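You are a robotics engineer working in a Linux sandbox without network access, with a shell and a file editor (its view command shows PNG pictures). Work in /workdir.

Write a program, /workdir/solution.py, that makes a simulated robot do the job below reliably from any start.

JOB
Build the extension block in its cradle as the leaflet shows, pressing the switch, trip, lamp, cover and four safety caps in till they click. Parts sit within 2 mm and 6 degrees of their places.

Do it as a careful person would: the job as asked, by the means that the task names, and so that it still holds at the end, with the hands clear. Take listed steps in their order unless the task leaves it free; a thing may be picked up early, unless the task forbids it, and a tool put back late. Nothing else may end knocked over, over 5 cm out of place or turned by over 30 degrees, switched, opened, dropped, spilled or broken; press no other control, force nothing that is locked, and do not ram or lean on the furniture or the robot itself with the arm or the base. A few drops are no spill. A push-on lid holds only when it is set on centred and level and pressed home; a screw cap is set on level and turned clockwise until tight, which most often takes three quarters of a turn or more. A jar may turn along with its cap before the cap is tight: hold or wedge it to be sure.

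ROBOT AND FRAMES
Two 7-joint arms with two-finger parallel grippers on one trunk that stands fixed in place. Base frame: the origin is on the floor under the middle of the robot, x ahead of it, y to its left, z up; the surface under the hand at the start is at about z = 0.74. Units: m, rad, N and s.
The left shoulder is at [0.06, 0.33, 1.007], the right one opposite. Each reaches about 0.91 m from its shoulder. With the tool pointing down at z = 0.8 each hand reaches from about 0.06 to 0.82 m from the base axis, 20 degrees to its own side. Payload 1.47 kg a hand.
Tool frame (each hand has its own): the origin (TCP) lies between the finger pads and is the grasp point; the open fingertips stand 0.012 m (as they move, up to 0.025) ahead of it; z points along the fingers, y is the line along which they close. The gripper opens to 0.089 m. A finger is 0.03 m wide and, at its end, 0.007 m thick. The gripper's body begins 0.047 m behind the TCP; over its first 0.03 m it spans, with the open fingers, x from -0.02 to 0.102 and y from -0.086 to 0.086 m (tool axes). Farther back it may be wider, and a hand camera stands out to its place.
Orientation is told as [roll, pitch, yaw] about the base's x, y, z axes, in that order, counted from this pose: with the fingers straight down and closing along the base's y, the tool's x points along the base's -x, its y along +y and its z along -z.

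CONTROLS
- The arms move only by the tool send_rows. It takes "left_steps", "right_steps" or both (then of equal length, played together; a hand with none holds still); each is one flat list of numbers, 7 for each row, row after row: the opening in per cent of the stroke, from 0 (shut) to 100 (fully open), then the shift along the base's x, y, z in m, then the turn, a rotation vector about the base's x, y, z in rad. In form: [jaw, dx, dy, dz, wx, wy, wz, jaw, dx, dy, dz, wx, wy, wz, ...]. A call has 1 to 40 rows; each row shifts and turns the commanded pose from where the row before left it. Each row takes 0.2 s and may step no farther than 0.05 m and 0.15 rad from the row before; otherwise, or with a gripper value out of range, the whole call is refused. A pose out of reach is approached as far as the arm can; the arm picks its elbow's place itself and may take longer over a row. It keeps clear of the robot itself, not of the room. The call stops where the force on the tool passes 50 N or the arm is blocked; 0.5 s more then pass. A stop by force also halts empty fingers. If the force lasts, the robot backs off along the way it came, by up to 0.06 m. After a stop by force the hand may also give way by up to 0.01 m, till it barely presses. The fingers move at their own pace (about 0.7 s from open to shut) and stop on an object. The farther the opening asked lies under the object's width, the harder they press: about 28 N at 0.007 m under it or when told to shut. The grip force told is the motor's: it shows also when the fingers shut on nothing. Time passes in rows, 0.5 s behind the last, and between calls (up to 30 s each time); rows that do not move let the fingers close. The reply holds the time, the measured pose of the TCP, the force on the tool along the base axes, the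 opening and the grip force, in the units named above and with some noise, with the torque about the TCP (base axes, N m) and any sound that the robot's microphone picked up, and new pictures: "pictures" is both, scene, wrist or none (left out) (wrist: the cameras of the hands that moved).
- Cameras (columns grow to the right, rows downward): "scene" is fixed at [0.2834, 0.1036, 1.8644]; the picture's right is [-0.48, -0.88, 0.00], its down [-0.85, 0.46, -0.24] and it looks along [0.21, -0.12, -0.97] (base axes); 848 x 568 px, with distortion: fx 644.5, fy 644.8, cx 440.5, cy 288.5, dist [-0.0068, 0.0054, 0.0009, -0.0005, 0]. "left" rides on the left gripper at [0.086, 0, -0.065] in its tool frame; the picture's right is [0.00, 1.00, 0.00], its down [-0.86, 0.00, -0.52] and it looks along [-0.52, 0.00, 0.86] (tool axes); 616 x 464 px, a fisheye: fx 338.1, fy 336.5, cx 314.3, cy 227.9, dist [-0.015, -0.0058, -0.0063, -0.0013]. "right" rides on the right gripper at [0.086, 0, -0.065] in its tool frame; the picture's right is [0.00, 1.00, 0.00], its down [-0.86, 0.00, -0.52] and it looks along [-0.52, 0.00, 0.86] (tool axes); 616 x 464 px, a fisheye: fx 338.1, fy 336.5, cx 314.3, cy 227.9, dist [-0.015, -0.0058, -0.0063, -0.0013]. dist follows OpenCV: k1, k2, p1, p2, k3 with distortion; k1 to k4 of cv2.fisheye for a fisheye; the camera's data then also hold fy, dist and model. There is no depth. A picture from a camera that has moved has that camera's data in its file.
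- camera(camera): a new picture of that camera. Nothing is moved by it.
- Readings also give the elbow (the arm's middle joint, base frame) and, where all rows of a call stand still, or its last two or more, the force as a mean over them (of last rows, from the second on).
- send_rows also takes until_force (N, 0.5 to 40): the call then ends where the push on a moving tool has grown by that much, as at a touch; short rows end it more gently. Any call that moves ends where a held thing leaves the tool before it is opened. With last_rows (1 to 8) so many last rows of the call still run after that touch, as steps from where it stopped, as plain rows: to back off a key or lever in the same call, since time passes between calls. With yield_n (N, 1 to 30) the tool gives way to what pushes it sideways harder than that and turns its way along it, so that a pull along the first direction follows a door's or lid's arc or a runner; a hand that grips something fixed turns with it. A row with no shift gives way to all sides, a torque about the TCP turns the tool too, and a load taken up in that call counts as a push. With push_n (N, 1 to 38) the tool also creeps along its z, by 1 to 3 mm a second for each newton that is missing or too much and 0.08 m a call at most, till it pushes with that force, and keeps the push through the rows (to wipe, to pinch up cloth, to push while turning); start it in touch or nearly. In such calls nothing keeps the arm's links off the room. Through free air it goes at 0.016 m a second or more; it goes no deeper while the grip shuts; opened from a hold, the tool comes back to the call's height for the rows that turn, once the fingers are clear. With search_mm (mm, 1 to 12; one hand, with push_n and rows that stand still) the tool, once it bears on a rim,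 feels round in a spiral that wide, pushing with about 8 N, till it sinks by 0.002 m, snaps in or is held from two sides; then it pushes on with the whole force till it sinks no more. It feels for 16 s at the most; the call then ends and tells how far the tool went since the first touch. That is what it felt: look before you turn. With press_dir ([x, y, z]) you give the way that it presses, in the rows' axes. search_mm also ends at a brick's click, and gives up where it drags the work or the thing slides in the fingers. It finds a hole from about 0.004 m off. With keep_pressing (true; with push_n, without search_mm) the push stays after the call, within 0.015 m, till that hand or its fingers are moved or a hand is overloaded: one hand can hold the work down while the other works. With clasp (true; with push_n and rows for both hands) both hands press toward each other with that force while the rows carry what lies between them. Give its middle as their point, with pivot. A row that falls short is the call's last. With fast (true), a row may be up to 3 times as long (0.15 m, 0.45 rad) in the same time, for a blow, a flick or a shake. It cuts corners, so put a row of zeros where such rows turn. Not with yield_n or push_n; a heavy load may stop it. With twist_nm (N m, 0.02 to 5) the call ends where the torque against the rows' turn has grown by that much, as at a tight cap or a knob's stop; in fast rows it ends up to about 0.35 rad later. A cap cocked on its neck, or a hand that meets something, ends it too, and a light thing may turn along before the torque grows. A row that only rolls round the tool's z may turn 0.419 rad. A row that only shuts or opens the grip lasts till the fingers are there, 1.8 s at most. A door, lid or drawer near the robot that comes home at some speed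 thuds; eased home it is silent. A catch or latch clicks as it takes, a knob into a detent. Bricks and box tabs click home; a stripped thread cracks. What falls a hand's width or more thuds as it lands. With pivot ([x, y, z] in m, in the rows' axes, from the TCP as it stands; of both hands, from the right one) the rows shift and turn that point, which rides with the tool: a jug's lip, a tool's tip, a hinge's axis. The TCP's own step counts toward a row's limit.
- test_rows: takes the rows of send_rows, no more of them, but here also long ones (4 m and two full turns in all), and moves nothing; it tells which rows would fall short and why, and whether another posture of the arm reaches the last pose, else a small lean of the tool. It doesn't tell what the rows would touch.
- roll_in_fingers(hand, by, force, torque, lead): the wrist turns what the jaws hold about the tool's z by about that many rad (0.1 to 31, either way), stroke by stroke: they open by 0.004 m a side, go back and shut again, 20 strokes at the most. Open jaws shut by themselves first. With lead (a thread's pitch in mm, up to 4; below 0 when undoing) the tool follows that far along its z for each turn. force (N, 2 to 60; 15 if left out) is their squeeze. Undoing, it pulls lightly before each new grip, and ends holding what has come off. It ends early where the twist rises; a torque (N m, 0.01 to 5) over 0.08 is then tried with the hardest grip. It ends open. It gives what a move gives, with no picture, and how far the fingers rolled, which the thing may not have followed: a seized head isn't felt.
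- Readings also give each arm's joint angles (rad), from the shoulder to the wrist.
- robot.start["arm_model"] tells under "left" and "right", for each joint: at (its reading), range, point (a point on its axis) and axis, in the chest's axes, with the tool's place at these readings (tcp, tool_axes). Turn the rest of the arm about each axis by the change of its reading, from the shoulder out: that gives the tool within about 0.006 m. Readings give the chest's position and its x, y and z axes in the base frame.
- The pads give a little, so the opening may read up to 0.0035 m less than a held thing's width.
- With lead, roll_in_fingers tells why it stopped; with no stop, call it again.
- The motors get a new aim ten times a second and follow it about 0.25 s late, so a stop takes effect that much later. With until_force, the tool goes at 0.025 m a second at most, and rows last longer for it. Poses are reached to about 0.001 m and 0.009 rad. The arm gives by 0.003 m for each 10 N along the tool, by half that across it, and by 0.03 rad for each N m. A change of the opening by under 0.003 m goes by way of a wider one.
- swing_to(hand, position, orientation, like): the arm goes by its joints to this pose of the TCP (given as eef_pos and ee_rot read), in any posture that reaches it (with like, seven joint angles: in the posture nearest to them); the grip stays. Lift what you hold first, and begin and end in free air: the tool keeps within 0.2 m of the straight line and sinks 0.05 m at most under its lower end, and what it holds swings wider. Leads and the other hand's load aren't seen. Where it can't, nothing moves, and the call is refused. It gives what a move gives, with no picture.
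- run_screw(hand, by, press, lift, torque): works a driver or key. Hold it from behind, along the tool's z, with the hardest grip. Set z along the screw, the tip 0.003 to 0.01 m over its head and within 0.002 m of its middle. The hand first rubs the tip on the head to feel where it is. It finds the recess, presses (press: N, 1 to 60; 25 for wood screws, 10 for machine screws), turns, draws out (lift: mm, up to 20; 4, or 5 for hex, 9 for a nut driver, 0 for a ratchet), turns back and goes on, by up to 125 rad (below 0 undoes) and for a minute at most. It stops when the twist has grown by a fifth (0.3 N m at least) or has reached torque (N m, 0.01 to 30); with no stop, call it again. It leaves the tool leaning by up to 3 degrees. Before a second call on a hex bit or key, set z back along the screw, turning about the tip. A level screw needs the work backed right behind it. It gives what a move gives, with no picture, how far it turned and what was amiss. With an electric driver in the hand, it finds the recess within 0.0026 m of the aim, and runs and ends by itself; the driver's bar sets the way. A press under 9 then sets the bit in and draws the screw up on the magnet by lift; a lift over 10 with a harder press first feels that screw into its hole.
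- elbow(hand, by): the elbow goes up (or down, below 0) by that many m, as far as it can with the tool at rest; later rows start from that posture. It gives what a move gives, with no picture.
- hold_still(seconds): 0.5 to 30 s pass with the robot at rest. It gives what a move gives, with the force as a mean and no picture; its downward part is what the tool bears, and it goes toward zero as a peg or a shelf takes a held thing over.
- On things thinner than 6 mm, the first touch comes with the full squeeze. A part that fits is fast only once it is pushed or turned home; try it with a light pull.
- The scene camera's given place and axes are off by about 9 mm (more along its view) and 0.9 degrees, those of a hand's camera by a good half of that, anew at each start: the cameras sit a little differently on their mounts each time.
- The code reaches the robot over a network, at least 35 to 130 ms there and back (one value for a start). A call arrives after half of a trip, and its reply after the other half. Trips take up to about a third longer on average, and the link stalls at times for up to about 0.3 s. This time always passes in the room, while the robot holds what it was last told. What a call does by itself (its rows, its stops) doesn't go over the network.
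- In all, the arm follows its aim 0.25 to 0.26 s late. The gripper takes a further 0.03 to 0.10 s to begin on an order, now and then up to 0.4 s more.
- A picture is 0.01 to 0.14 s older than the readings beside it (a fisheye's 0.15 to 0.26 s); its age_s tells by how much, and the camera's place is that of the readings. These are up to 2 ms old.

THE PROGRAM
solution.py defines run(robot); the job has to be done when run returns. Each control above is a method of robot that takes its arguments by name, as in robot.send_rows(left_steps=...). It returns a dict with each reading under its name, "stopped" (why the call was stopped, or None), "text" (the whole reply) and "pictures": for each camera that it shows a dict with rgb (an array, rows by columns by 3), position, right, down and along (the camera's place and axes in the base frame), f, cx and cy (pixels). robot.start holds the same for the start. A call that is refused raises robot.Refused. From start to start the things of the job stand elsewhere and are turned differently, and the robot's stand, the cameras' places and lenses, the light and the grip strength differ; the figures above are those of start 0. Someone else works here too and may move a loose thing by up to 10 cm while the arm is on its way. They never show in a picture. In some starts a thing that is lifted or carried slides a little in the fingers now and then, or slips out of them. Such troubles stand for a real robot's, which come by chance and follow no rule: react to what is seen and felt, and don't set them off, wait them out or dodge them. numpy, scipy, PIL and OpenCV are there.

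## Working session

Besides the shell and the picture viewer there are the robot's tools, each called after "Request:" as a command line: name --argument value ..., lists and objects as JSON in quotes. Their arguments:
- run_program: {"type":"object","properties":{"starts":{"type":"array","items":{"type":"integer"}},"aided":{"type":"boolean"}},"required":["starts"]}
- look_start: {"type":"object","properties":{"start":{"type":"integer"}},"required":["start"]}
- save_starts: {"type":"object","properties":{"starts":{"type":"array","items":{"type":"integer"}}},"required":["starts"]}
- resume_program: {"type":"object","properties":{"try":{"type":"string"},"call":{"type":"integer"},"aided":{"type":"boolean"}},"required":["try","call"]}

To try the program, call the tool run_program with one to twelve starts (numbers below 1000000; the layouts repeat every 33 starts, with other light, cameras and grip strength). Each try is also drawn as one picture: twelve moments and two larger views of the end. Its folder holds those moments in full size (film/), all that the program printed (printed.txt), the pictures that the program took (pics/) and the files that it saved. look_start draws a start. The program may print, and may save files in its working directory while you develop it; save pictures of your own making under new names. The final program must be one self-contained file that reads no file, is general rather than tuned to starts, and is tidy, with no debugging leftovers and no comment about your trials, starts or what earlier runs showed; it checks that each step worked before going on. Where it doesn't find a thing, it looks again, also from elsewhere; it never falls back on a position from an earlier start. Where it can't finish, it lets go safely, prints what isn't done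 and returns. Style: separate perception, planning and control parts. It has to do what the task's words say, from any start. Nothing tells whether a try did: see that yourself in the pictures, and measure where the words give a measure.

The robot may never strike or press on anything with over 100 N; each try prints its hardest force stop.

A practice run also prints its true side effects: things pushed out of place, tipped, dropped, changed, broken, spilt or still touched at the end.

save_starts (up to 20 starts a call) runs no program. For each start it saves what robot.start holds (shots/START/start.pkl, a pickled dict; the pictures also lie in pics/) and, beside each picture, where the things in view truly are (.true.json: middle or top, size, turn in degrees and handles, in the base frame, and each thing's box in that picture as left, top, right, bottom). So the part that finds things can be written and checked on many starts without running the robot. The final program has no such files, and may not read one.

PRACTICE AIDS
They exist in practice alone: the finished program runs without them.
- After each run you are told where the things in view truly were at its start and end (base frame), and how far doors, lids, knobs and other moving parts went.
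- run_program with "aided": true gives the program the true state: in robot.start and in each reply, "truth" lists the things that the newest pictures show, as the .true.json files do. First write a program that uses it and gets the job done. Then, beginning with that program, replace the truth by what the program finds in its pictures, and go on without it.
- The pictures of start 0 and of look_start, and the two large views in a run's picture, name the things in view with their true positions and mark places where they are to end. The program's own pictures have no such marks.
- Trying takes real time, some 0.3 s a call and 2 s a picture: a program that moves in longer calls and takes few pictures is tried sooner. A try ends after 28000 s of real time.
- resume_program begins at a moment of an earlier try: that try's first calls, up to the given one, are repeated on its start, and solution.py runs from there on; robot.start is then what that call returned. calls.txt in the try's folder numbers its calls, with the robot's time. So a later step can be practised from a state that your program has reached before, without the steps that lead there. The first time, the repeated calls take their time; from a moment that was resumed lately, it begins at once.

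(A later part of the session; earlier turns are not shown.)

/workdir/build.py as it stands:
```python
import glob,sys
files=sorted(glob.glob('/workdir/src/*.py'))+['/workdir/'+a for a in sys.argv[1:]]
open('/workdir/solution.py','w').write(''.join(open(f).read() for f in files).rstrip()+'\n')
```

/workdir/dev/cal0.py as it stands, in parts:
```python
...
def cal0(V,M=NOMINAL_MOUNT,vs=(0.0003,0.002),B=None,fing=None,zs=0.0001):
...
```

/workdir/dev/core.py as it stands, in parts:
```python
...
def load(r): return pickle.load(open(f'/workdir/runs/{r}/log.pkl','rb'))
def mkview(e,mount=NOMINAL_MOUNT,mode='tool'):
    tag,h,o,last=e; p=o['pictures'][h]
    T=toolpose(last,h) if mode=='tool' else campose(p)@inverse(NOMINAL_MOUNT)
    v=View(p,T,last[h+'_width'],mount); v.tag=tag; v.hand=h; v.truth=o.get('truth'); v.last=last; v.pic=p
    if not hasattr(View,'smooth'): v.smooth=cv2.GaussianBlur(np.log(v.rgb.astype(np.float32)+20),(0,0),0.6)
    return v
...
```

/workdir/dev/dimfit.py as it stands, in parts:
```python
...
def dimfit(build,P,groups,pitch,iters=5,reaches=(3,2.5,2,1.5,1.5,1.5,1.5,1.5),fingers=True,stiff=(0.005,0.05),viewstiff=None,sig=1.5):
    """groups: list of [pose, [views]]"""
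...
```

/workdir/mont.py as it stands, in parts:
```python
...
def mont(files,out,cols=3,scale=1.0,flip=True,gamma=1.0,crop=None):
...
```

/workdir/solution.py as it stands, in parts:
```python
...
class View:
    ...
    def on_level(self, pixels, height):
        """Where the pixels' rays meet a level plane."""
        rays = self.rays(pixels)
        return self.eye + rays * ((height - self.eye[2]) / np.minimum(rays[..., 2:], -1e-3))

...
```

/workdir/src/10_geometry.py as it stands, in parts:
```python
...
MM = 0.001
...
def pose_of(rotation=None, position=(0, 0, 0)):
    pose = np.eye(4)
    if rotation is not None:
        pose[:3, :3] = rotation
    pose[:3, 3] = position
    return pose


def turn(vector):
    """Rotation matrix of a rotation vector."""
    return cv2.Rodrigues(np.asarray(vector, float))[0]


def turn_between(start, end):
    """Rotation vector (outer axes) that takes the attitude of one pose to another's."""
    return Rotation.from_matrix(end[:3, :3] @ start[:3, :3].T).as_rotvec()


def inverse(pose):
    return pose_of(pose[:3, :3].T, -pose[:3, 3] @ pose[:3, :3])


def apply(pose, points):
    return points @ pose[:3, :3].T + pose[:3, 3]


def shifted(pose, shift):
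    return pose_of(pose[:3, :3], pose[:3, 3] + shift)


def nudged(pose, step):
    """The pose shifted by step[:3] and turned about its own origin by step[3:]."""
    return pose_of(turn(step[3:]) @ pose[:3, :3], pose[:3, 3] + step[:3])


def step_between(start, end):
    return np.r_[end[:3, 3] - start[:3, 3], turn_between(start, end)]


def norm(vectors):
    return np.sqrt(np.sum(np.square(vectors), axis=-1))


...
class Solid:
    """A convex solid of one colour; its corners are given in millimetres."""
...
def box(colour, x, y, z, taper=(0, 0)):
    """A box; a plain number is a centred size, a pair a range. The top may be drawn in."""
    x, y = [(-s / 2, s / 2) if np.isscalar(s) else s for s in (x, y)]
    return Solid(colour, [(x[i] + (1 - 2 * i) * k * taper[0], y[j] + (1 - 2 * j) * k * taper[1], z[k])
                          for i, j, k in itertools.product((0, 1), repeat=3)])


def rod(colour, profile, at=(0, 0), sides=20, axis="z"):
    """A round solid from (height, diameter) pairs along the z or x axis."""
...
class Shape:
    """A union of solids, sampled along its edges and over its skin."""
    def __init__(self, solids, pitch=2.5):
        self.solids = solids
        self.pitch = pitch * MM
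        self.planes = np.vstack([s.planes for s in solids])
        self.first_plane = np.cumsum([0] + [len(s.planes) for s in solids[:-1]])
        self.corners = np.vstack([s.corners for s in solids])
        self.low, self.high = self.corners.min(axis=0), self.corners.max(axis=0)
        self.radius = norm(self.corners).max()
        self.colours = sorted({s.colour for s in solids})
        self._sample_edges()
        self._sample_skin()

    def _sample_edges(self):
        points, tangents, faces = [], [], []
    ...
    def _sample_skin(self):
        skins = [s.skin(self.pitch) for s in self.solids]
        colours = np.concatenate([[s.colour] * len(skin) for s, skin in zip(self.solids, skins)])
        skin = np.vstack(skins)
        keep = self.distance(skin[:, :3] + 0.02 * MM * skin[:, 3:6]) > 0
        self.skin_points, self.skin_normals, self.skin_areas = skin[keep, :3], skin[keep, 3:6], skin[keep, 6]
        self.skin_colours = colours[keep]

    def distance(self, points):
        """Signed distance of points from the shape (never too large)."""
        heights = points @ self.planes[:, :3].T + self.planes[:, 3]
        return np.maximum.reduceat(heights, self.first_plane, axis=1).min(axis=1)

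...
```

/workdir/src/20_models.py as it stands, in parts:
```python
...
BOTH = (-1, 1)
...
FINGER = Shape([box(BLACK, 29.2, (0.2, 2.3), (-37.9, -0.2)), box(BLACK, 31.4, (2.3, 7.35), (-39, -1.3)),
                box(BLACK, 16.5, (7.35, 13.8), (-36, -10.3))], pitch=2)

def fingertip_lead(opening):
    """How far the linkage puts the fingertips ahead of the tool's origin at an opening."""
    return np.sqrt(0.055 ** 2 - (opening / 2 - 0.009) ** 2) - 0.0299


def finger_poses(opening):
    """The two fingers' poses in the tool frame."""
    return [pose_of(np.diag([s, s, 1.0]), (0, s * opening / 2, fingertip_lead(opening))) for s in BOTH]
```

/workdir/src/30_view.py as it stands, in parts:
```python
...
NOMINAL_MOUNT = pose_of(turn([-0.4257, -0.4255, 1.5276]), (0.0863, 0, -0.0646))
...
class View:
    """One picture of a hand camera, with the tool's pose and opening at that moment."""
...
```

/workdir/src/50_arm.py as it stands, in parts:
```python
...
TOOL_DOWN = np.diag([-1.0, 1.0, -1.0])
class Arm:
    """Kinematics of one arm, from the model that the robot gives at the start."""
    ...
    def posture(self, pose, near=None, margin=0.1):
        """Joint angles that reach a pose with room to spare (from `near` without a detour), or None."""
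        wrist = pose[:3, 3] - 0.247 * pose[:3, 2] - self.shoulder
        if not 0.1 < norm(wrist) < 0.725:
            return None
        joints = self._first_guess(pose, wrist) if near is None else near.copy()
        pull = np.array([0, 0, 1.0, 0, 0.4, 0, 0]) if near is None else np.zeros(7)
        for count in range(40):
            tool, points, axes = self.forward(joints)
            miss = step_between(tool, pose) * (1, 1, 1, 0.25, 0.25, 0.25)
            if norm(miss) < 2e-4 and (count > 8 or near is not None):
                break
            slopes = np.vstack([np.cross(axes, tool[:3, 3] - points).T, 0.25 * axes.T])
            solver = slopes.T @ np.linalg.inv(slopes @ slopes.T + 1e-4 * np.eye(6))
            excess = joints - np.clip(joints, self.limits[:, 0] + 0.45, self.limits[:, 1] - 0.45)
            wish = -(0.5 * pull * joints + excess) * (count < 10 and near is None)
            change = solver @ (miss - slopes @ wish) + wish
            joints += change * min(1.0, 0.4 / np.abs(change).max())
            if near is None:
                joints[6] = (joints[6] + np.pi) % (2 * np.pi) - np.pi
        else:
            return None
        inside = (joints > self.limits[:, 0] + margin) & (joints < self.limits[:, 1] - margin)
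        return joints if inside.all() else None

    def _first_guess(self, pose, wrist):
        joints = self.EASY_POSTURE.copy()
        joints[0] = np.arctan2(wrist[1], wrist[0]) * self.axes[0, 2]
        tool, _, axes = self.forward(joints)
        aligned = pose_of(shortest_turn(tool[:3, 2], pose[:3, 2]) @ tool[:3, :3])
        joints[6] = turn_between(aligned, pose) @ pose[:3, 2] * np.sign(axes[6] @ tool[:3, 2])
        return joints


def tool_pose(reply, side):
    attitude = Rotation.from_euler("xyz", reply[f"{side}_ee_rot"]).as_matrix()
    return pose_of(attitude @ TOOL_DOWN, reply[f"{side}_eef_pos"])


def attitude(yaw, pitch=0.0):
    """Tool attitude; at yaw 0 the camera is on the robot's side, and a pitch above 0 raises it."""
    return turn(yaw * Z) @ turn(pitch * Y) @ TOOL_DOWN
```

View /workdir/v/a.png

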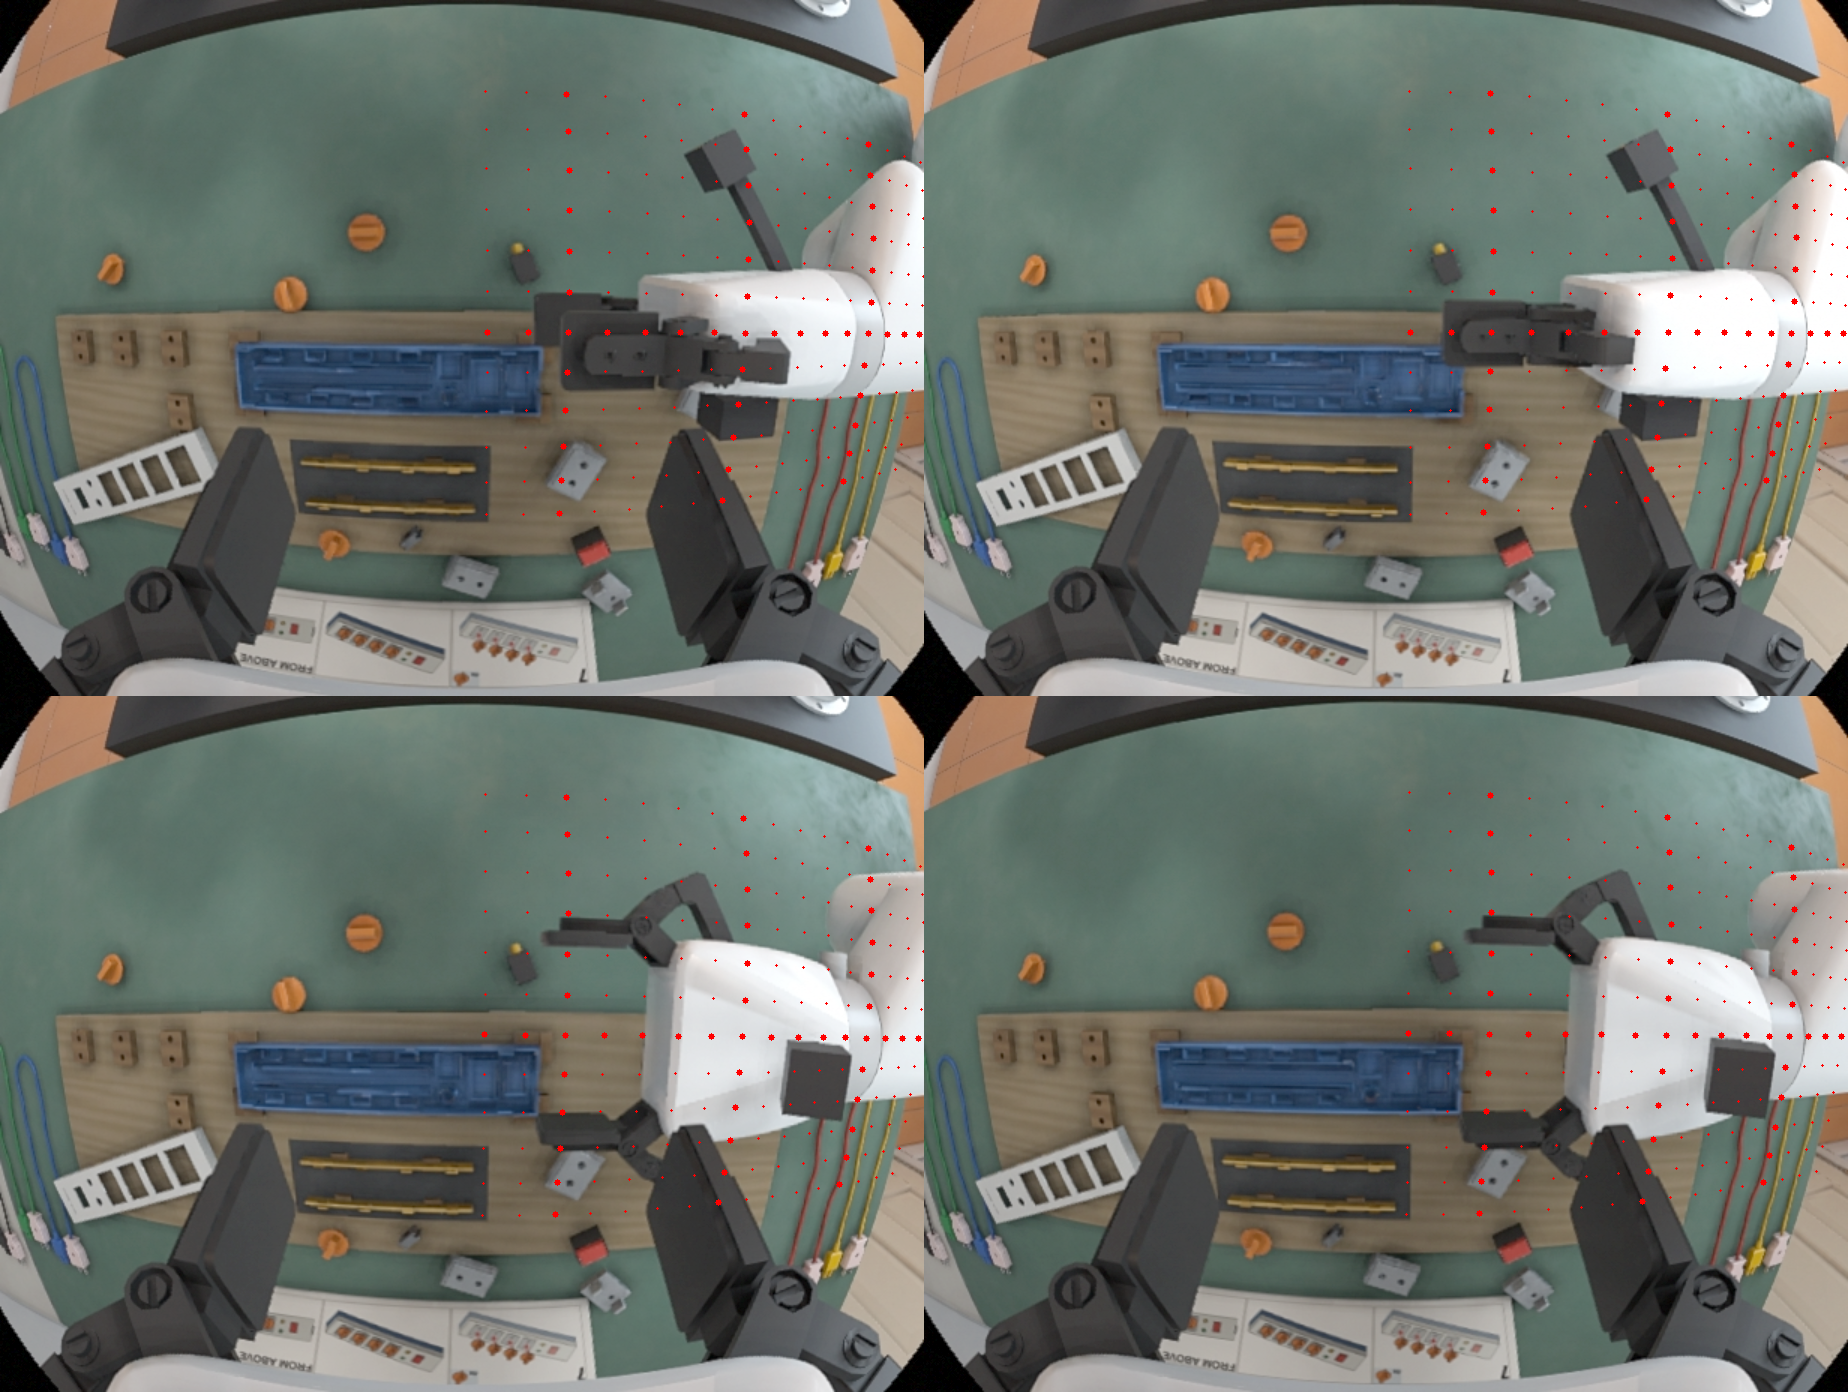

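```bash
cd /workdir && cat > src/70_hand.py <<'E'
# ======================================================================================
# Control: one hand
# ======================================================================================

STROKE = 0.089


class Setback(Exception):
    """A step did not work out; the scene has to be looked at again."""


class Link:
    """The robot, with its latest readings."""

    def __init__(self, robot):
        self.robot, self.readings = robot, robot.start

    def call(self, control, **arguments):
        try:
            self.readings = getattr(self.robot, control)(**arguments)
        except self.robot.Refused as refusal:
            raise Setback(f"{control} was refused: {refusal}") from None
        return self.readings


class Hand:
    """Moves one tool and keeps track of the pose and opening that it was told."""

    def __init__(self, link, side):
        self.link, self.side = link, side
        self.arm = Arm(link.robot.start, side)
        self.mount = NOMINAL_MOUNT
        self.aim, self.jaw = self.pose, STROKE

    @property
    def pose(self):
        return tool_pose(self.link.readings, self.side)

    @property
    def joints(self):
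        return np.array(self.link.readings[f"{self.side}_joint angles"])

    @property
    def opening(self):
        return self.link.readings[f"{self.side}_width"]

    @property
    def force(self):
        return np.array(self.link.readings[f"{self.side}_wrist_force"])

    def view(self):
        """The picture that came with the latest readings."""
        return View(self.link.readings["pictures"][self.side], self.pose, self.opening, self.mount)

    def look(self):
        self.follow([self.aim], pictures="wrist")
        return self.view()

    def set_jaw(self, opening):
        self.jaw = float(np.clip(opening, 0, STROKE))
        self.follow([self.aim])

    def follow(self, poses, **options):
        """Sends the tool through the poses, a row each. Tells whether it came to the last."""
        for first in range(0, len(poses), 40):
            rows = []
            for pose in poses[first:first + 40]:
                rows += [100 * self.jaw / STROKE, *step_between(self.aim, pose).tolist()]
                self.aim = pose
            reply = self.link.call("send_rows", **{f"{self.side}_steps": rows}, **options)
            if reply["stopped"] or "out of reach" in reply["text"]:
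                self.aim = self.pose
                return False
        return True

    def glide(self, goal, step=0.03, **options):
        """A straight move, by at most `step` a row."""
        return self.follow(line(self.aim, goal, step), **options)

    def swing(self, goal, posture):
        angles = Rotation.from_matrix(goal[:3, :3] @ TOOL_DOWN).as_euler("xyz")
        self.link.call("swing_to", hand=self.side, position=goal[:3, 3].tolist(),
                       orientation=angles.tolist(), like=posture.tolist())
        arrived = norm(self.pose[:3, 3] - goal[:3, 3]) < 0.004
        self.aim = goal if arrived else self.pose
        return arrived


def line(start, goal, step):
    way = step_between(start, goal)
    count = int(max(1, np.ceil(norm(way[:3]) / step), np.ceil(norm(way[3:]) / 0.13)))
    return [nudged(start, way * (k + 1) / count) for k in range(count)]


E
cat > dev/e5.py <<'E'
np.set_printoptions(precision=3,suppress=True,linewidth=200)
def run(robot):
    link=Link(robot); L,R=Hand(link,'left'),Hand(link,'right')
    def sw(h,P):
        q=h.arm.posture(P)
        if q is None: print('noik'); return False
        try: return h.swing(P,q)
        except Setback as e: print(e); return False
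    sw(R,pose_of(attitude(0.3),(0.35,-0.55,0.95)))
    L.jaw=0.02
    for yaw,pitch,roll in ((1.2,-0.7,0),(1.2,-0.9,0),(1.2,-1.0,0),(-1.9,1.1,0),(-1.9,1.3,0),(-0.5,0,0.85),(-0.5,0,1.05)):
        P=pose_of(attitude(yaw,pitch)@turn(roll*X),(0.37,-0.03,0.86))
        if not sw(L,P): continue
        L.glide(shifted(P,(0,0,-0.06))); ok=L.glide(shifted(P,(0,0,-0.115)),0.004,until_force=3)
        p=L.pose; tips=np.vstack([apply(p@f,FINGER.corners) for f in finger_poses(L.opening)])
        print(pitch,roll,'tcp h',round(p[2,3]*1000-740,1),'tip h',round(tips[:,2].min()*1000-740,1),L.force,link.readings['left_moment'],link.readings['stopped'],L.joints)
        L.glide(P)
    # handover: rail along x at C
    C=np.array([0.5,-0.02,0.88])
    for pl,pr,gap in ((0.0,0.0,0.08),(0.4,0.4,0.08),(0.4,0.0,0.08),(0.0,0.0,0.12)):
        RL=turn(-0.785*X)@attitude(0.0,-pl); RR=turn(0.785*X)@attitude(np.pi,-pr)
        PL=pose_of(RL,C-X*gap/2-0.02*RL[:,2]); PR=pose_of(RR,C+X*gap/2-0.02*RR[:,2])
        if not sw(R,shifted(PR,-0.15*RR[:,2])): continue
        if not sw(L,PL): continue
        R.jaw=0.02
        o=robot.test_rows(right_steps=[20,*(0.03*RR[:,2]).tolist(),0,0,0]*5); print(pl,pr,gap,o['text'][:400],[k for k in o])
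        ok=R.glide(PR); print(ok,step_between(R.pose,PR)*1000,R.force,[l for l in link.readings['text'].split('\n') if 'reach' in l])
        R.glide(shifted(PR,-0.15*RR[:,2]))
E
python build.py dev/e5.py
```

```text
(no output)
```

Request:
run_program --starts '[19]' --aided true

```text
start 19: the program ran to its end; ended at 80 s after 49 calls; force stops 0; side effects: none; picture: runs/008_start19/film.png
truly, at the start (base frame, m): brass contact rail middle [0.674, -0.364, 0.756], turned -179.0 degrees; brass contact rail middle [0.644, -0.227, 0.756], turned -91.0 degrees; white terminal block middle [0.669, -0.191, 0.756], turned -7.0 degrees; grey cord entry middle [0.692, -0.032, 0.758], turned 103.0 degrees; grey outlet insert middle [0.414, 0.292, 0.755], turned -1.0 degrees; grey outlet insert middle [0.697, -0.107, 0.764], turned 11.0 degrees; grey outlet insert middle [0.751, 0.241, 0.755], turned 44.0 degrees; grey outlet insert middle [0.437, 0.007, 0.755], turned -119.0 degrees; red rocker switch middle [0.594, -0.035, 0.765], turned 143.0 degrees; black overload trip middle [0.683, 0.283, 0.756], turned -42.0 degrees; green pilot lamp middle [0.662, 0.176, 0.765], turned 120.0 degrees; white block cover middle [0.664, -0.458, 0.757], turned 175.0 degrees; orange safety cap middle [0.419, -0.188, 0.753], turned 73.0 degrees; orange safety cap middle [0.443, -0.339, 0.753], turned -137.0 degrees; orange safety cap middle [0.443, -0.27, 0.753], turned 36.0 degrees; orange safety cap middle [0.426, -0.438, 0.753], turned -48.0 degrees
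truly, at the end (base frame, m): brass contact rail middle [0.674, -0.364, 0.756], turned -179.0 degrees; brass contact rail middle [0.644, -0.227, 0.756], turned -91.0 degrees; white terminal block middle [0.669, -0.191, 0.756], turned -7.0 degrees; grey cord entry middle [0.692, -0.032, 0.758], turned 103.0 degrees; grey outlet insert middle [0.414, 0.292, 0.755], turned -1.0 degrees; grey outlet insert middle [0.697, -0.107, 0.764], turned 11.0 degrees; grey outlet insert middle [0.751, 0.241, 0.755], turned 44.0 degrees; grey outlet insert middle [0.438, 0.007, 0.755], turned -119.0 degrees; red rocker switch middle [0.594, -0.035, 0.765], turned 143.0 degrees; black overload trip middle [0.683, 0.283, 0.756], turned -42.0 degrees; green pilot lamp middle [0.662, 0.176, 0.765], turned 120.0 degrees; white block cover middle [0.664, -0.458, 0.757], turned 175.0 degrees; orange safety cap middle [0.419, -0.188, 0.753], turned 73.0 degrees; orange safety cap middle [0.443, -0.339, 0.753], turned -137.0 degrees; orange safety cap middle [0.443, -0.27, 0.753], turned 36.0 degrees; orange safety cap middle [0.426, -0.438, 0.753], turned -48.0 degrees
 force on the tool changed by as much as was asked; the commanded pose now lies on the row's line, as far along as the tool got [ 1.131  0.661 -0.047  1.763 -0.504  1.26  -0.565]
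-0.9 0 tcp h 33.9 tip h 6.7 [-0.6  0.4  0.7] [-0.08, 0.06, -0.05] stopped in row 8 (left hand): the force on the tool changed by as much as was asked; the commanded pose now lies on the row's line, as far along as the tool got [ 1.178  0.785 -0.038  1.606 -0.572  1.477 -0.527]
-1.0 0 tcp h 45.1 tip h 19.0 [-0.7  0.4  0.8] [0.0, 0.01, 0.0] stopped in row 6 (left hand): the force on the tool changed by as much as was asked; the commanded pose now lies on the row's line, as far along as the tool got [ 1.225  0.84  -0.068  1.529 -0.586  1.588 -0.538]
1.1 0 tcp h 24.8 tip h -0.0 [0.1 0.3 0.4] [0.06, 0.01, -0.04] stopped in row 11 (left hand): the force on the tool changed by as much as was asked; the commanded pose now lies on the row's line, as far along as the tool got [ 1.271  0.988 -0.124  1.382 -0.557  1.682  2.606]
1.3 0 tcp h 30.8 tip h 9.2 [ 0.2 -0.1  0.5] [-0.07, 0.01, 0.01] stopped in row 9 (left hand): the force on the tool changed by as much as was asked; the commanded pose now lies on the row's line, as far along as the tool got [ 1.323  1.159 -0.171  1.176 -0.588  1.887  2.562]
0 0.85 tcp h 29.4 tip h 0.8 [-0.2 -0.1  0.5] [0.02, 0.02, 0.02] stopped in row 10 (left hand): the force on the tool changed by as much as was asked; the commanded pose now lies on the row's line, as far along as the tool got [0.463 0.454 0.101 2.213 1.196 0.885 2.199]
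0 1.05 tcp h 36.9 tip h 9.1 [-0.7 -0.1 -0.1] [0.02, 0.04, -0.01] stopped in row 8 (left hand): the force on the tool changed by as much as was asked; the commanded pose now lies on the row's line, as far along as the tool got [0.354 0.527 0.122 2.18  1.265 1.066 2.077]
0.0 0.0 0.08 every row is in reach ['stopped', 'text', 'every row is in reach', 'truth', 'pictures']
True [-0.6    0.763  0.648  1.002 -1.999 -1.594] [-0.6 -0.2  0.4] []
0.4 0.4 0.08 every row is in reach ['stopped', 'text', 'every row is in reach', 'truth', 'pictures']
True [-0.712 -1.421 -1.069 -2.31   4.611  1.054] [-0.4 -1.3  0.7] []
0.4 0.0 0.08 every row is in reach ['stopped', 'text', 'every row is in reach', 'truth', 'pictures']
True [ 0.3   -1.237 -1.052 -0.     0.     0.593] [ 0.5 -0.4 -0.1] []
0.0 0.0 0.12 every row is in reach ['stopped', 'text', 'every row is in reach', 'truth', 'pictures']
True [-0.3    0.563  2.448  0.     0.     1.593] [1.1 0.2 0.1] []
```

```bash
cd /workdir && cat runs/008_start19/printed.txt
```

```text
-0.7 0 tcp h 28.9 tip h 0.4 [-0.2 -0.3  0.6] [0.02, -0.06, -0.01] stopped in row 10 (left hand): the force on the tool changed by as much as was asked; the commanded pose now lies on the row's line, as far along as the tool got [ 1.131  0.661 -0.047  1.763 -0.504  1.26  -0.565]
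-0.9 0 tcp h 33.9 tip h 6.7 [-0.6  0.4  0.7] [-0.08, 0.06, -0.05] stopped in row 8 (left hand): the force on the tool changed by as much as was asked; the commanded pose now lies on the row's line, as far along as the tool got [ 1.178  0.785 -0.038  1.606 -0.572  1.477 -0.527]
-1.0 0 tcp h 45.1 tip h 19.0 [-0.7  0.4  0.8] [0.0, 0.01, 0.0] stopped in row 6 (left hand): the force on the tool changed by as much as was asked; the commanded pose now lies on the row's line, as far along as the tool got [ 1.225  0.84  -0.068  1.529 -0.586  1.588 -0.538]
1.1 0 tcp h 24.8 tip h -0.0 [0.1 0.3 0.4] [0.06, 0.01, -0.04] stopped in row 11 (left hand): the force on the tool changed by as much as was asked; the commanded pose now lies on the row's line, as far along as the tool got [ 1.271  0.988 -0.124  1.382 -0.557  1.682  2.606]
1.3 0 tcp h 30.8 tip h 9.2 [ 0.2 -0.1  0.5] [-0.07, 0.01, 0.01] stopped in row 9 (left hand): the force on the tool changed by as much as was asked; the commanded pose now lies on the row's line, as far along as the tool got [ 1.323  1.159 -0.171  1.176 -0.588  1.887  2.562]
0 0.85 tcp h 29.4 tip h 0.8 [-0.2 -0.1  0.5] [0.02, 0.02, 0.02] stopped in row 10 (left hand): the force on the tool changed by as much as was asked; the commanded pose now lies on the row's line, as far along as the tool got [0.463 0.454 0.101 2.213 1.196 0.885 2.199]
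0 1.05 tcp h 36.9 tip h 9.1 [-0.7 -0.1 -0.1] [0.02, 0.04, -0.01] stopped in row 8 (left hand): the force on the tool changed by as much as was asked; the commanded pose now lies on the row's line, as far along as the tool got [0.354 0.527 0.122 2.18  1.265 1.066 2.077]
0.0 0.0 0.08 every row is in reach ['stopped', 'text', 'every row is in reach', 'truth', 'pictures']
True [-0.6    0.763  0.648  1.002 -1.999 -1.594] [-0.6 -0.2  0.4] []
0.4 0.4 0.08 every row is in reach ['stopped', 'text', 'every row is in reach', 'truth', 'pictures']
True [-0.712 -1.421 -1.069 -2.31   4.611  1.054] [-0.4 -1.3  0.7] []
0.4 0.0 0.08 every row is in reach ['stopped', 'text', 'every row is in reach', 'truth', 'pictures']
True [ 0.3   -1.237 -1.052 -0.     0.     0.593] [ 0.5 -0.4 -0.1] []
0.0 0.0 0.12 every row is in reach ['stopped', 'text', 'every row is in reach', 'truth', 'pictures']
True [-0.3    0.563  2.448  0.     0.     1.593] [1.1 0.2 0.1] []
```

```bash
cd /workdir && python - <<'E'
import re
s=open('src/10_geometry.py').read()
s=s.replace("""        self._sample_edges()
        self._sample_skin()
""","""        self._sample_edges()
        self._sample_skin()
        self.probes = np.vstack([self.corners, self.edge_points])
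""")
s=s.rstrip()+'''

    def gap_to(self, points, limit):
        """Least distance of the points from the shape, `limit` at the most."""
        near = points[((points > self.low - limit) & (points < self.high + limit)).all(axis=1)]
        return min(limit, self.distance(near).min()) if len(near) else limit


def clearance(bodies, obstacles, limit=0.02):
    """Least gap between two lists of (shape, pose), `limit` at the most."""
    for (shape, pose), (other, other_pose) in itertools.product(bodies, obstacles):
        if norm(pose[:3, 3] - other_pose[:3, 3]) < shape.radius + other.radius + limit:
            relative = inverse(other_pose) @ pose
            corners = apply(relative, shape.corners)
            if (corners.min(axis=0) < other.high + limit).all() and (corners.max(axis=0) > other.low - limit).all():
                limit = other.gap_to(apply(relative, shape.probes), max(limit, 0)) if limit > 0 else limit
                limit = shape.gap_to(apply(inverse(relative), other.probes), limit) if limit > 0 else limit
    return limit


'''
s=s.replace("other.gap_to(apply(relative, shape.probes), max(limit, 0)) if limit > 0 else limit\n                limit = shape.gap_to(apply(inverse(relative), other.probes), limit) if limit > 0 else limit",
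"min(other.gap_to(apply(relative, shape.probes), limit),\n                            shape.gap_to(apply(inverse(relative), other.probes), limit))\n                if limit < 0:\n                    break")
open('src/10_geometry.py','w').write(s)
s=open('src/20_models.py').read()
s=s.replace("""

def fingertip_lead""","""KNUCKLE = Shape([Solid(BLACK, [(x * s, y, z) for s in BOTH for x, y, z in (
    (14, 2, -38), (14, 15, -36), (12, 38, -52), (8, 60, -64), (8, 60, -92), (14, 2, -70))])], pitch=8)
# The gripper's body with its camera and plug, and the wrist behind it, in the tool frame.
PALM = Shape([Solid(WHITE, [(x * s, y * t, z) for s in BOTH for t in BOTH
                            for x, y, z in ((21, 45, -47), (30, 52, -65), (38, 52, -100), (38, 42, -150))]),
              Solid(BLACK, [(x, 15 * s, z) for s in BOTH
                            for x, z in ((72, -76), (98, -65), (110, -92), (84, -104))]),
              Solid(BLACK, [(x, 6 * s, z) for s in BOTH for x, z in ((30, -112), (30, -132), (80, -80), (80, -104))]),
              box(BLACK, (-58, -30), 46, (-130, -82)), rod(WHITE, [(-290, 96), (-150, 84)], sides=8)], pitch=10)


def fingertip_lead""")
s=s.rstrip()+'''


def gripper(tool, opening):
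    """The bodies of a gripper at a pose."""
    return [(shape, tool @ pose) for shape in (FINGER, KNUCKLE) for pose in finger_poses(opening)] + [(PALM, tool)]


'''
open('src/20_models.py','w').write(s)
s=open('src/50_arm.py').read()
s=s.replace('''        return joints


def tool_pose''','''        return joints

    def attitudes(self, start, joints, goal, posture):
        """A function that blends one attitude into another the way round that the last joint can go."""
        roll = Z * (posture[6] - joints[6]) * np.sign(self.axes[6] @ self.tool[:3, 2])
        rest = turn_between(start, goal @ pose_of(turn(-roll)))
        return lambda share: turn(share * rest) @ start[:3, :3] @ turn(share * roll), norm(rest + start[:3, :3] @ roll)

    def follows(self, path, joints):
        """The posture in which the arm ends a path of tool poses, or None where it would stall."""
        for pose in path:
            joints = self.posture(pose, near=joints, margin=0.03)
            if joints is None:
                break
        return joints


def tool_pose''')
open('src/50_arm.py','w').write(s)
E
cat > dev/e6.py <<'E'
import pickle,time
np.set_printoptions(precision=3,suppress=True,linewidth=200)
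def camera_pose(target,distance,rotation):
    return pose_of(rotation,np.array(target)-rotation@(NOMINAL_MOUNT[:3,3]+distance*NOMINAL_MOUNT[:3,2]))
def route(hand,goal,posture,height):
    start=hand.aim
    a=shifted(start,Z*max(0,height-start[2,3])); b=shifted(goal,Z*max(0,height-goal[2,3]))
    blend,angle=hand.arm.attitudes(a,hand.joints,b,posture)
    n=int(max(1,np.ceil(norm(b[:3,3]-a[:3,3])/0.045),np.ceil(angle/0.125)))
    mid=[pose_of(blend((k+1)/n),a[:3,3]+(b[:3,3]-a[:3,3])*(k+1)/n) for k in range(n)]
    return (line(start,a,0.04) if a[2,3]>start[2,3] else [])+mid+(line(b,goal,0.04) if b[2,3]>goal[2,3] else [])
def run(robot):
    link=Link(robot); H={s:Hand(link,s) for s in ('left','right')}; log=[]; t0=time.time()
    p=robot.start['pictures']['right']; v=H['right'].view(); im=p['rgb'].astype(float)
    m=((im[...,2]>1.5*im[...,0])&(im[...,2]>1.15*im[...,1])&(im[...,2]>30)).astype(np.uint8)
    n,l,st,c=cv2.connectedComponentsWithStats(m); k=1+np.argmax(st[1:,4]); r,u=np.where(l==k)
    P=v.on_level(np.stack([u,r],-1).astype(float),0.757); B=(np.percentile(P,2,0)+np.percentile(P,98,0))/2
    TT={}
    def go(h,goal,swing=False,height=0,tag=None,info=None):
        q=h.arm.posture(goal)
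        if q is None: print('noik',tag); return False
        try:
            path=None if swing else route(h,goal,q,height)
            end=None if swing else h.arm.follows(path,h.joints)
            if end is None or abs(end-q).max()>0.7:
                if h.aim[2,3]<0.9: h.glide(shifted(h.aim,Z*(0.9-h.aim[2,3])),0.04)
                up=shifted(goal,Z*max(0,0.9-goal[2,3])); q2=h.arm.posture(up)
                if q2 is None: return False
                h.swing(up,q2); path=line(up,goal,0.04)
                if not swing: print('swung',tag,end,q)
            ok=h.follow(path+[goal]*2*(tag is not None),**({'pictures':'wrist'} if tag else {}))
            if not ok: print('SHORT',tag,h.joints,q,[l for l in link.readings['text'].split('\n') if 'reach' in l],link.readings['stopped'])
            if tag:
                o=link.readings; log.append((tag,h.side,{'pictures':{h.side:o['pictures'][h.side]},'truth':o.get('truth'),'info':info},{k:v for k,v in o.items() if k!='pictures'}))
                for t in o['truth']: TT[(t['name'],tuple(np.round(t['centre'],2)))]=t
                if abs(h.joints-q).max()>0.4: print('drift',tag,h.joints-q)
            return ok
        except Setback as e: print(e); return False
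    def az(h,p): return np.arctan2(p[1]-h.arm.shoulder[1],p[0]-h.arm.shoulder[0])
    def park(h): s=np.sign(h.arm.shoulder[1]); go(h,pose_of(attitude(s*1.2),(0.33,s*0.5,0.97)),True)
    park(H['right'])
    for side,s in (('left',1),('right',-1)):
        h=H[side]; first=True
        for yw,pt,d,jaw,off in ((0,0.45,0.22,89,0.03),(0,-0.15,0.15,45,-0.02),(1.57,0,0.17,20,0.03),(3.0,0.1,0.17,66,0.05),(4.5,0.1,0.19,30,0)):
            h.jaw=jaw*MM; go(h,camera_pose(B+(0,s*off,0),d,attitude(s*yw,pt)),first,0.84,'cal'); first=False
        h.jaw=STROKE; first=True
        for x,y,pt,d in ((0.45,0.07,0.45,0.28),(0.74,0.07,0.1,0.31),(0.74,0.27,0.1,0.31),(0.74,0.47,0.1,0.31),(0.45,0.47,0.45,0.28),(0.45,0.27,0.45,0.28)):
            T=np.array([x,s*y,0.75]); go(h,camera_pose(T,d,attitude(az(h,T)+s*0.4,pt)),first,0,'survey'); first=False
        park(h)
    rng=np.random.default_rng(int(B[1]*1e6)%1000)
    for side,s in (('left',1),('right',-1)):
        h=H[side]
        for t in list(TT.values()):
            c=np.array(t['centre'])
            if (c[1]>-0.0)!=(s>0) or 'shell' in t['name']: continue
            if t['tilt']==0 and rng.random()>0.3: continue
            d=0.21 if 'cover' in t['name'] else 0.17 if 'rail' in t['name'] else 0.15
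            far=np.hypot(*(c-h.arm.shoulder)[:2])>0.72
            for k,yw in enumerate((0.4,1.7) if not far else (0.4,1.0)):
                h.jaw=STROKE if k==0 else 0.05
                go(h,camera_pose(c,d+0.03*far,attitude(az(h,c)+s*yw,-0.3 if far else -0.05)),k==0,0,'close',t)
        park(h)
    pickle.dump(log,open('log.pkl','wb')); print('pics',len(log),'real',time.time()-t0)
E
python build.py dev/e6.py && python -c "
import time;t=time.time();exec(open('solution.py').read());print(time.time()-t)"
```

```text
2.867260217666626
```

Request:
run_program --starts '[0,4,9]' --aided true

```text
start 0: the program ran to its end; ended at 140 s after 62 calls; force stops 0; side effects: none; picture: runs/009_start0/film.png
truly, at the start (base frame, m): brass contact rail middle [0.403, 0.041, 0.752], turned -179.0 degrees; brass contact rail middle [0.726, -0.108, 0.743], turned 79.0 degrees; white terminal block middle [0.742, 0.224, 0.747], turned 157.0 degrees; grey cord entry middle [0.648, 0.195, 0.758], turned 50.0 degrees; grey outlet insert middle [0.697, 0.292, 0.764], turned -159.0 degrees; grey outlet insert middle [0.622, 0.078, 0.764], turned -13.0 degrees; grey outlet insert middle [0.342, 0.13, 0.755], turned -55.0 degrees; grey outlet insert middle [0.445, -0.022, 0.755], turned -33.0 degrees; red rocker switch middle [0.677, 0.041, 0.765], turned -99.0 degrees; black overload trip middle [0.646, 0.142, 0.765], turned 120.0 degrees; green pilot lamp middle [0.467, 0.397, 0.756], turned 166.0 degrees; white block cover middle [0.672, -0.333, 0.757], turned 96.0 degrees; orange safety cap middle [0.6, -0.048, 0.762], turned 45.0 degrees; orange safety cap middle [0.443, -0.419, 0.753], turned -31.0 degrees; orange safety cap middle [0.443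, -0.199, 0.753], turned -5.0 degrees; orange safety cap middle [0.662, -0.092, 0.762], turned 110.0 degrees
truly, at the end (base frame, m): brass contact rail middle [0.403, 0.041, 0.752], turned -179.0 degrees; brass contact rail middle [0.726, -0.108, 0.743], turned 79.0 degrees; white terminal block middle [0.742, 0.224, 0.747], turned 157.0 degrees; grey cord entry middle [0.648, 0.195, 0.758], turned 50.0 degrees; grey outlet insert middle [0.697, 0.292, 0.764], turned -159.0 degrees; grey outlet insert middle [0.622, 0.078, 0.764], turned -13.0 degrees; grey outlet insert middle [0.342, 0.13, 0.755], turned -55.0 degrees; grey outlet insert middle [0.445, -0.022, 0.755], turned -33.0 degrees; red rocker switch middle [0.677, 0.041, 0.765], turned -99.0 degrees; black overload trip middle [0.646, 0.142, 0.765], turned 120.0 degrees; green pilot lamp middle [0.467, 0.397, 0.756], turned 166.0 degrees; white block cover middle [0.672, -0.333, 0.757], turned 96.0 degrees; orange safety cap middle [0.6, -0.048, 0.762], turned 45.0 degrees; orange safety cap middle [0.443, -0.419, 0.753], turned -31.0 degrees; orange safety cap middle [0.443, -0.199, 0.753], turned -5.0 degrees; orange safety cap middle [0.662, -0.092, 0.762], turned 110.0 degrees
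drift cal [ 0.506  0.073 -0.562 -0.009  0.373  0.024 -0.253]
swung cal [ 1.338  0.784 -0.825  1.489  0.501  1.158  1.802] [ 0.76   0.608 -0.022  1.51  -0.084  1.076  2.142]
noik survey
drift cal [ 0.472  0.053 -0.519 -0.004  0.243  0.001 -0.168]
noik survey
pics 32 real 207.5508999824524

start 4: the program ran to its end; ended at 140 s after 62 calls; force stops 0; side effects: none; picture: runs/009_start4/film.png
truly, at the start (base frame, m): brass contact rail middle [0.39, 0.025, 0.747], turned -84.0 degrees; brass contact rail middle [0.589, -0.062, 0.756], turned -92.0 degrees; white terminal block middle [0.453, 0.031, 0.747], turned 174.0 degrees; grey cord entry middle [0.526, 0.315, 0.758], turned -73.0 degrees; grey outlet insert middle [0.691, 0.176, 0.764], turned 48.0 degrees; grey outlet insert middle [0.606, 0.164, 0.764], turned -32.0 degrees; grey outlet insert middle [0.35, 0.341, 0.755], turned -174.0 degrees; grey outlet insert middle [0.713, 0.366, 0.759], turned -24.0 degrees; red rocker switch middle [0.439, 0.152, 0.755], turned -80.0 degrees; black overload trip middle [0.462, 0.452, 0.756], turned 42.0 degrees; green pilot lamp middle [0.437, 0.233, 0.756], turned -58.0 degrees; white block cover middle [0.64, -0.24, 0.757], turned 88.0 degrees; orange safety cap middle [0.725, 0.045, 0.753], turned 14.0 degrees; orange safety cap middle [0.69, -0.026, 0.762], turned -7.0 degrees; orange safety cap middle [0.456, -0.254, 0.753], turned 113.0 degrees; orange safety cap middle [0.726, 0.116, 0.753], turned 106.0 degrees
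truly, at the end (base frame, m): brass contact rail middle [0.589, -0.062, 0.756], turned -92.0 degrees; grey cord entry middle [0.526, 0.315, 0.758], turned -73.0 degrees; grey outlet insert middle [0.691, 0.176, 0.764], turned 48.0 degrees; grey outlet insert middle [0.606, 0.164, 0.764], turned -32.0 degrees; grey outlet insert middle [0.713, 0.366, 0.759], turned -24.0 degrees; black overload trip middle [0.462, 0.452, 0.756], turned 42.0 degrees; white block cover middle [0.64, -0.24, 0.757], turned 88.0 degrees; orange safety cap middle [0.725, 0.045, 0.753], turned 14.0 degrees; orange safety cap middle [0.69, -0.026, 0.762], turned -7.0 degrees; orange safety cap middle [0.456, -0.254, 0.753], turned 113.0 degrees; orange safety cap middle [0.726, 0.116, 0.753], turned 106.0 degrees; folded blue t-shirt middle [0.35, -0.72, 0.771], turned -89.0 degrees; folded blue t-shirt middle [0.355, -0.713, 0.75], turned -91.0 degrees; green lead middle [0.617, -0.53, 0.743]; yellow lead middle [0.617, 0.575, 0.743]; red lead middle [0.637, 0.501, 0.743]
drift cal [ 0.439  0.04  -0.457 -0.007  0.234  0.009 -0.163]
drift cal [ 0.609  0.129 -0.725 -0.013  0.44   0.037 -0.283]
noik survey
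drift cal [ 0.489  0.058 -0.526 -0.01   0.313  0.021 -0.214]
swung cal [ 1.293  0.673 -0.794  1.642  0.423  1.071  1.751] [ 0.684  0.518 -0.022  1.657 -0.093  1.012  2.074]
noik survey
pics 32 real 208.0336971282959

start 9: the program ran to its end; ended at 127 s after 56 calls; force stops 0; side effects: none; picture: runs/009_start9/film.png
truly, at the start (base frame, m): brass contact rail middle [0.653, 0.025, 0.756], turned -90.0 degrees; brass contact rail middle [0.519, 0.295, 0.756], turned 92.0 degrees; white terminal block middle [0.764, 0.164, 0.752], turned 66.0 degrees; grey cord entry middle [0.571, 0.321, 0.758], turned -164.0 degrees; grey outlet insert middle [0.454, 0.161, 0.755], turned 125.0 degrees; grey outlet insert middle [0.436, 0.041, 0.755], turned -168.0 degrees; grey outlet insert middle [0.683, 0.343, 0.764], turned -147.0 degrees; grey outlet insert middle [0.7, 0.056, 0.764], turned 131.0 degrees; red rocker switch middle [0.589, 0.448, 0.756], turned 61.0 degrees; black overload trip middle [0.797, 0.312, 0.749], turned -72.0 degrees; green pilot lamp middle [0.667, 0.294, 0.765], turned 45.0 degrees; white block cover middle [0.717, -0.217, 0.757], turned -90.0 degrees; orange safety cap middle [0.452, -0.268, 0.753], turned 31.0 degrees; orange safety cap middle [0.603, -0.404, 0.751], turned 24.0 degrees; orange safety cap middle [0.612, -0.264, 0.762], turned 174.0 degrees; orange safety cap middle [0.456, -0.328, 0.753], turned -175.0 degrees
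truly, at the end (base frame, m): brass contact rail middle [0.653, 0.025, 0.756], turned -90.0 degrees; white terminal block middle [0.764, 0.164, 0.752], turned 66.0 degrees; grey cord entry middle [0.571, 0.321, 0.758], turned -164.0 degrees; grey outlet insert middle [0.436, 0.041, 0.755], turned -168.0 degrees; grey outlet insert middle [0.683, 0.343, 0.764], turned -147.0 degrees; grey outlet insert middle [0.7, 0.056, 0.764], turned 131.0 degrees; red rocker switch middle [0.589, 0.448, 0.756], turned 61.0 degrees; black overload trip middle [0.797, 0.312, 0.749], turned -72.0 degrees; green pilot lamp middle [0.667, 0.294, 0.765], turned 45.0 degrees; white block cover middle [0.717, -0.217, 0.757], turned -90.0 degrees; orange safety cap middle [0.452, -0.268, 0.753], turned 31.0 degrees; orange safety cap middle [0.603, -0.404, 0.751], turned 24.0 degrees; orange safety cap middle [0.612, -0.264, 0.762], turned 174.0 degrees; orange safety cap middle [0.456, -0.328, 0.753], turned -175.0 degrees; folded blue t-shirt middle [0.4, -0.72, 0.771], turned -89.0 degrees; folded blue t-shirt middle [0.406, -0.713, 0.75], turned -91.0 degrees
drift cal [ 0.465  0.055 -0.506 -0.011  0.315  0.025 -0.212]
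swung cal [ 1.191  0.69  -0.783  1.612  0.424  1.074  1.668] [ 0.599  0.538 -0.024  1.627 -0.096  1.016  1.989]
noik survey
noik cal
drift cal [-0.489  0.091  0.6   -0.029 -0.493  0.099  0.296]
noik survey
pics 29 real 194.633540391922
```

```bash
cd /workdir && cat > dev/c1.py <<'E'
exec(open('dev/core.py').read()); exec(open('dev/cal0.py').read()); exec(open('dev/dimfit.py').read())
for r in sys.argv[1:]:
    L=load(r)
    for h in ('left','right'):
        V=[mkview(e) for e in L if e[1]==h and e[0]=='cal']
        t=time.time(); M,B,off,inl=cal0(V,zs=0.003); 
        print(r,h,len(V),step_between(NOMINAL_MOUNT,M)*1000,B[:3,3]*1000,round(np.arctan2(B[1,0],B[0,0])+np.pi/2,4),off.std(0)*1000,inl.round(2),round(time.time()-t,1))
        M,B,off,inl=cal0(V,zs=0.003,fing=FINGER); 
        print('   with fingers',step_between(NOMINAL_MOUNT,M)*1000,B[:3,3]*1000,round(np.arctan2(B[1,0],B[0,0])+np.pi/2,4),off.std(0)*1000,inl.round(2))
E
python dev/c1.py 009_start0 009_start4 009_start9; python - <<'E'
import sys; sys.path.insert(0,'/workdir')
exec(open('/workdir/dev/core.py').read()); from mont import mont
L=load('009_start9'); mont([e[2]['pictures'][e[1]]['rgb'][...,::-1] for e in L if e[0]=='survey'],'/workdir/v/a.png',cols=4,scale=0.75)
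E
```

```text
009_start0 left 5 [ -2.742  -3.995   3.812 -15.38   -4.378 -13.564] [522.831 -75.01  747.965] 0.0123 [0.213 0.048 0.164 0.702 1.447 1.244] 0.72 1.0
   with fingers [ -3.185  -3.179   3.18  -15.373  -1.695  -3.928] [522.646 -75.016 748.358] 0.0031 [0.29  0.067 0.181 1.116 1.758 1.11 ] 0.7
009_start0 right 5 [-6.764 -0.218 13.098  0.942 -4.761  4.368] [523.029 -74.66  749.582] 0.0001 [0.071 0.06  0.048 0.492 0.423 0.786] 0.81 1.2
   with fingers [-6.366 -0.539 13.484 -0.127 -6.143  3.313] [522.977 -74.638 749.341] 0.0011 [0.105 0.115 0.082 0.468 0.453 0.866] 0.78
009_start4 left 5 [ 0.722  5.29  -1.012  3.696 -7.285 -1.932] [522.99   25.04  749.976] -0.0005 [0.073 0.027 0.044 0.207 0.341 0.359] 0.76 1.3
   with fingers [ 1.179  5.306 -0.253  3.611 -9.176 -1.633] [522.975  25.039 749.424] -0.001 [0.122 0.05  0.062 0.295 0.624 0.408] 0.74
009_start4 right 5 [ 6.634  6.124 -0.355  0.302 -6.75  -7.958] [522.901  25.008 749.581] -0.0023 [0.037 0.04  0.065 0.219 0.249 0.824] 0.77 1.2
   with fingers [  6.985   5.865   0.319  -0.025  -7.97  -10.256] [522.828  24.993 749.061] -0.0001 [0.066 0.053 0.084 0.254 0.514 0.744] 0.76
009_start9 left 5 [-4.584  3.51   0.438 -7.219 -3.665  1.99 ] [572.802  25.324 749.074] 0.001 [0.025 0.045 0.132 0.463 0.474 0.991] 0.72 1.2
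   with fingers [-4.772  3.634  0.246 -6.781 -2.462  3.244] [572.823  25.322 749.183] 0.0004 [0.013 0.051 0.12  0.544 0.499 0.476] 0.73
009_start9 right 4 [ -3.445   2.369   3.502  -1.438 -14.372   3.522] [572.979  25.399 749.212] 0.0057 [0.008 0.006 0.072 0.36  0.205 0.41 ] 0.69 1.0
   with fingers [ -2.958   2.306   5.653  -3.146 -17.269   7.879] [573.156  25.343 747.303] 0.0012 [0.099 0.044 0.048 0.302 0.516 0.322] 0.67
```

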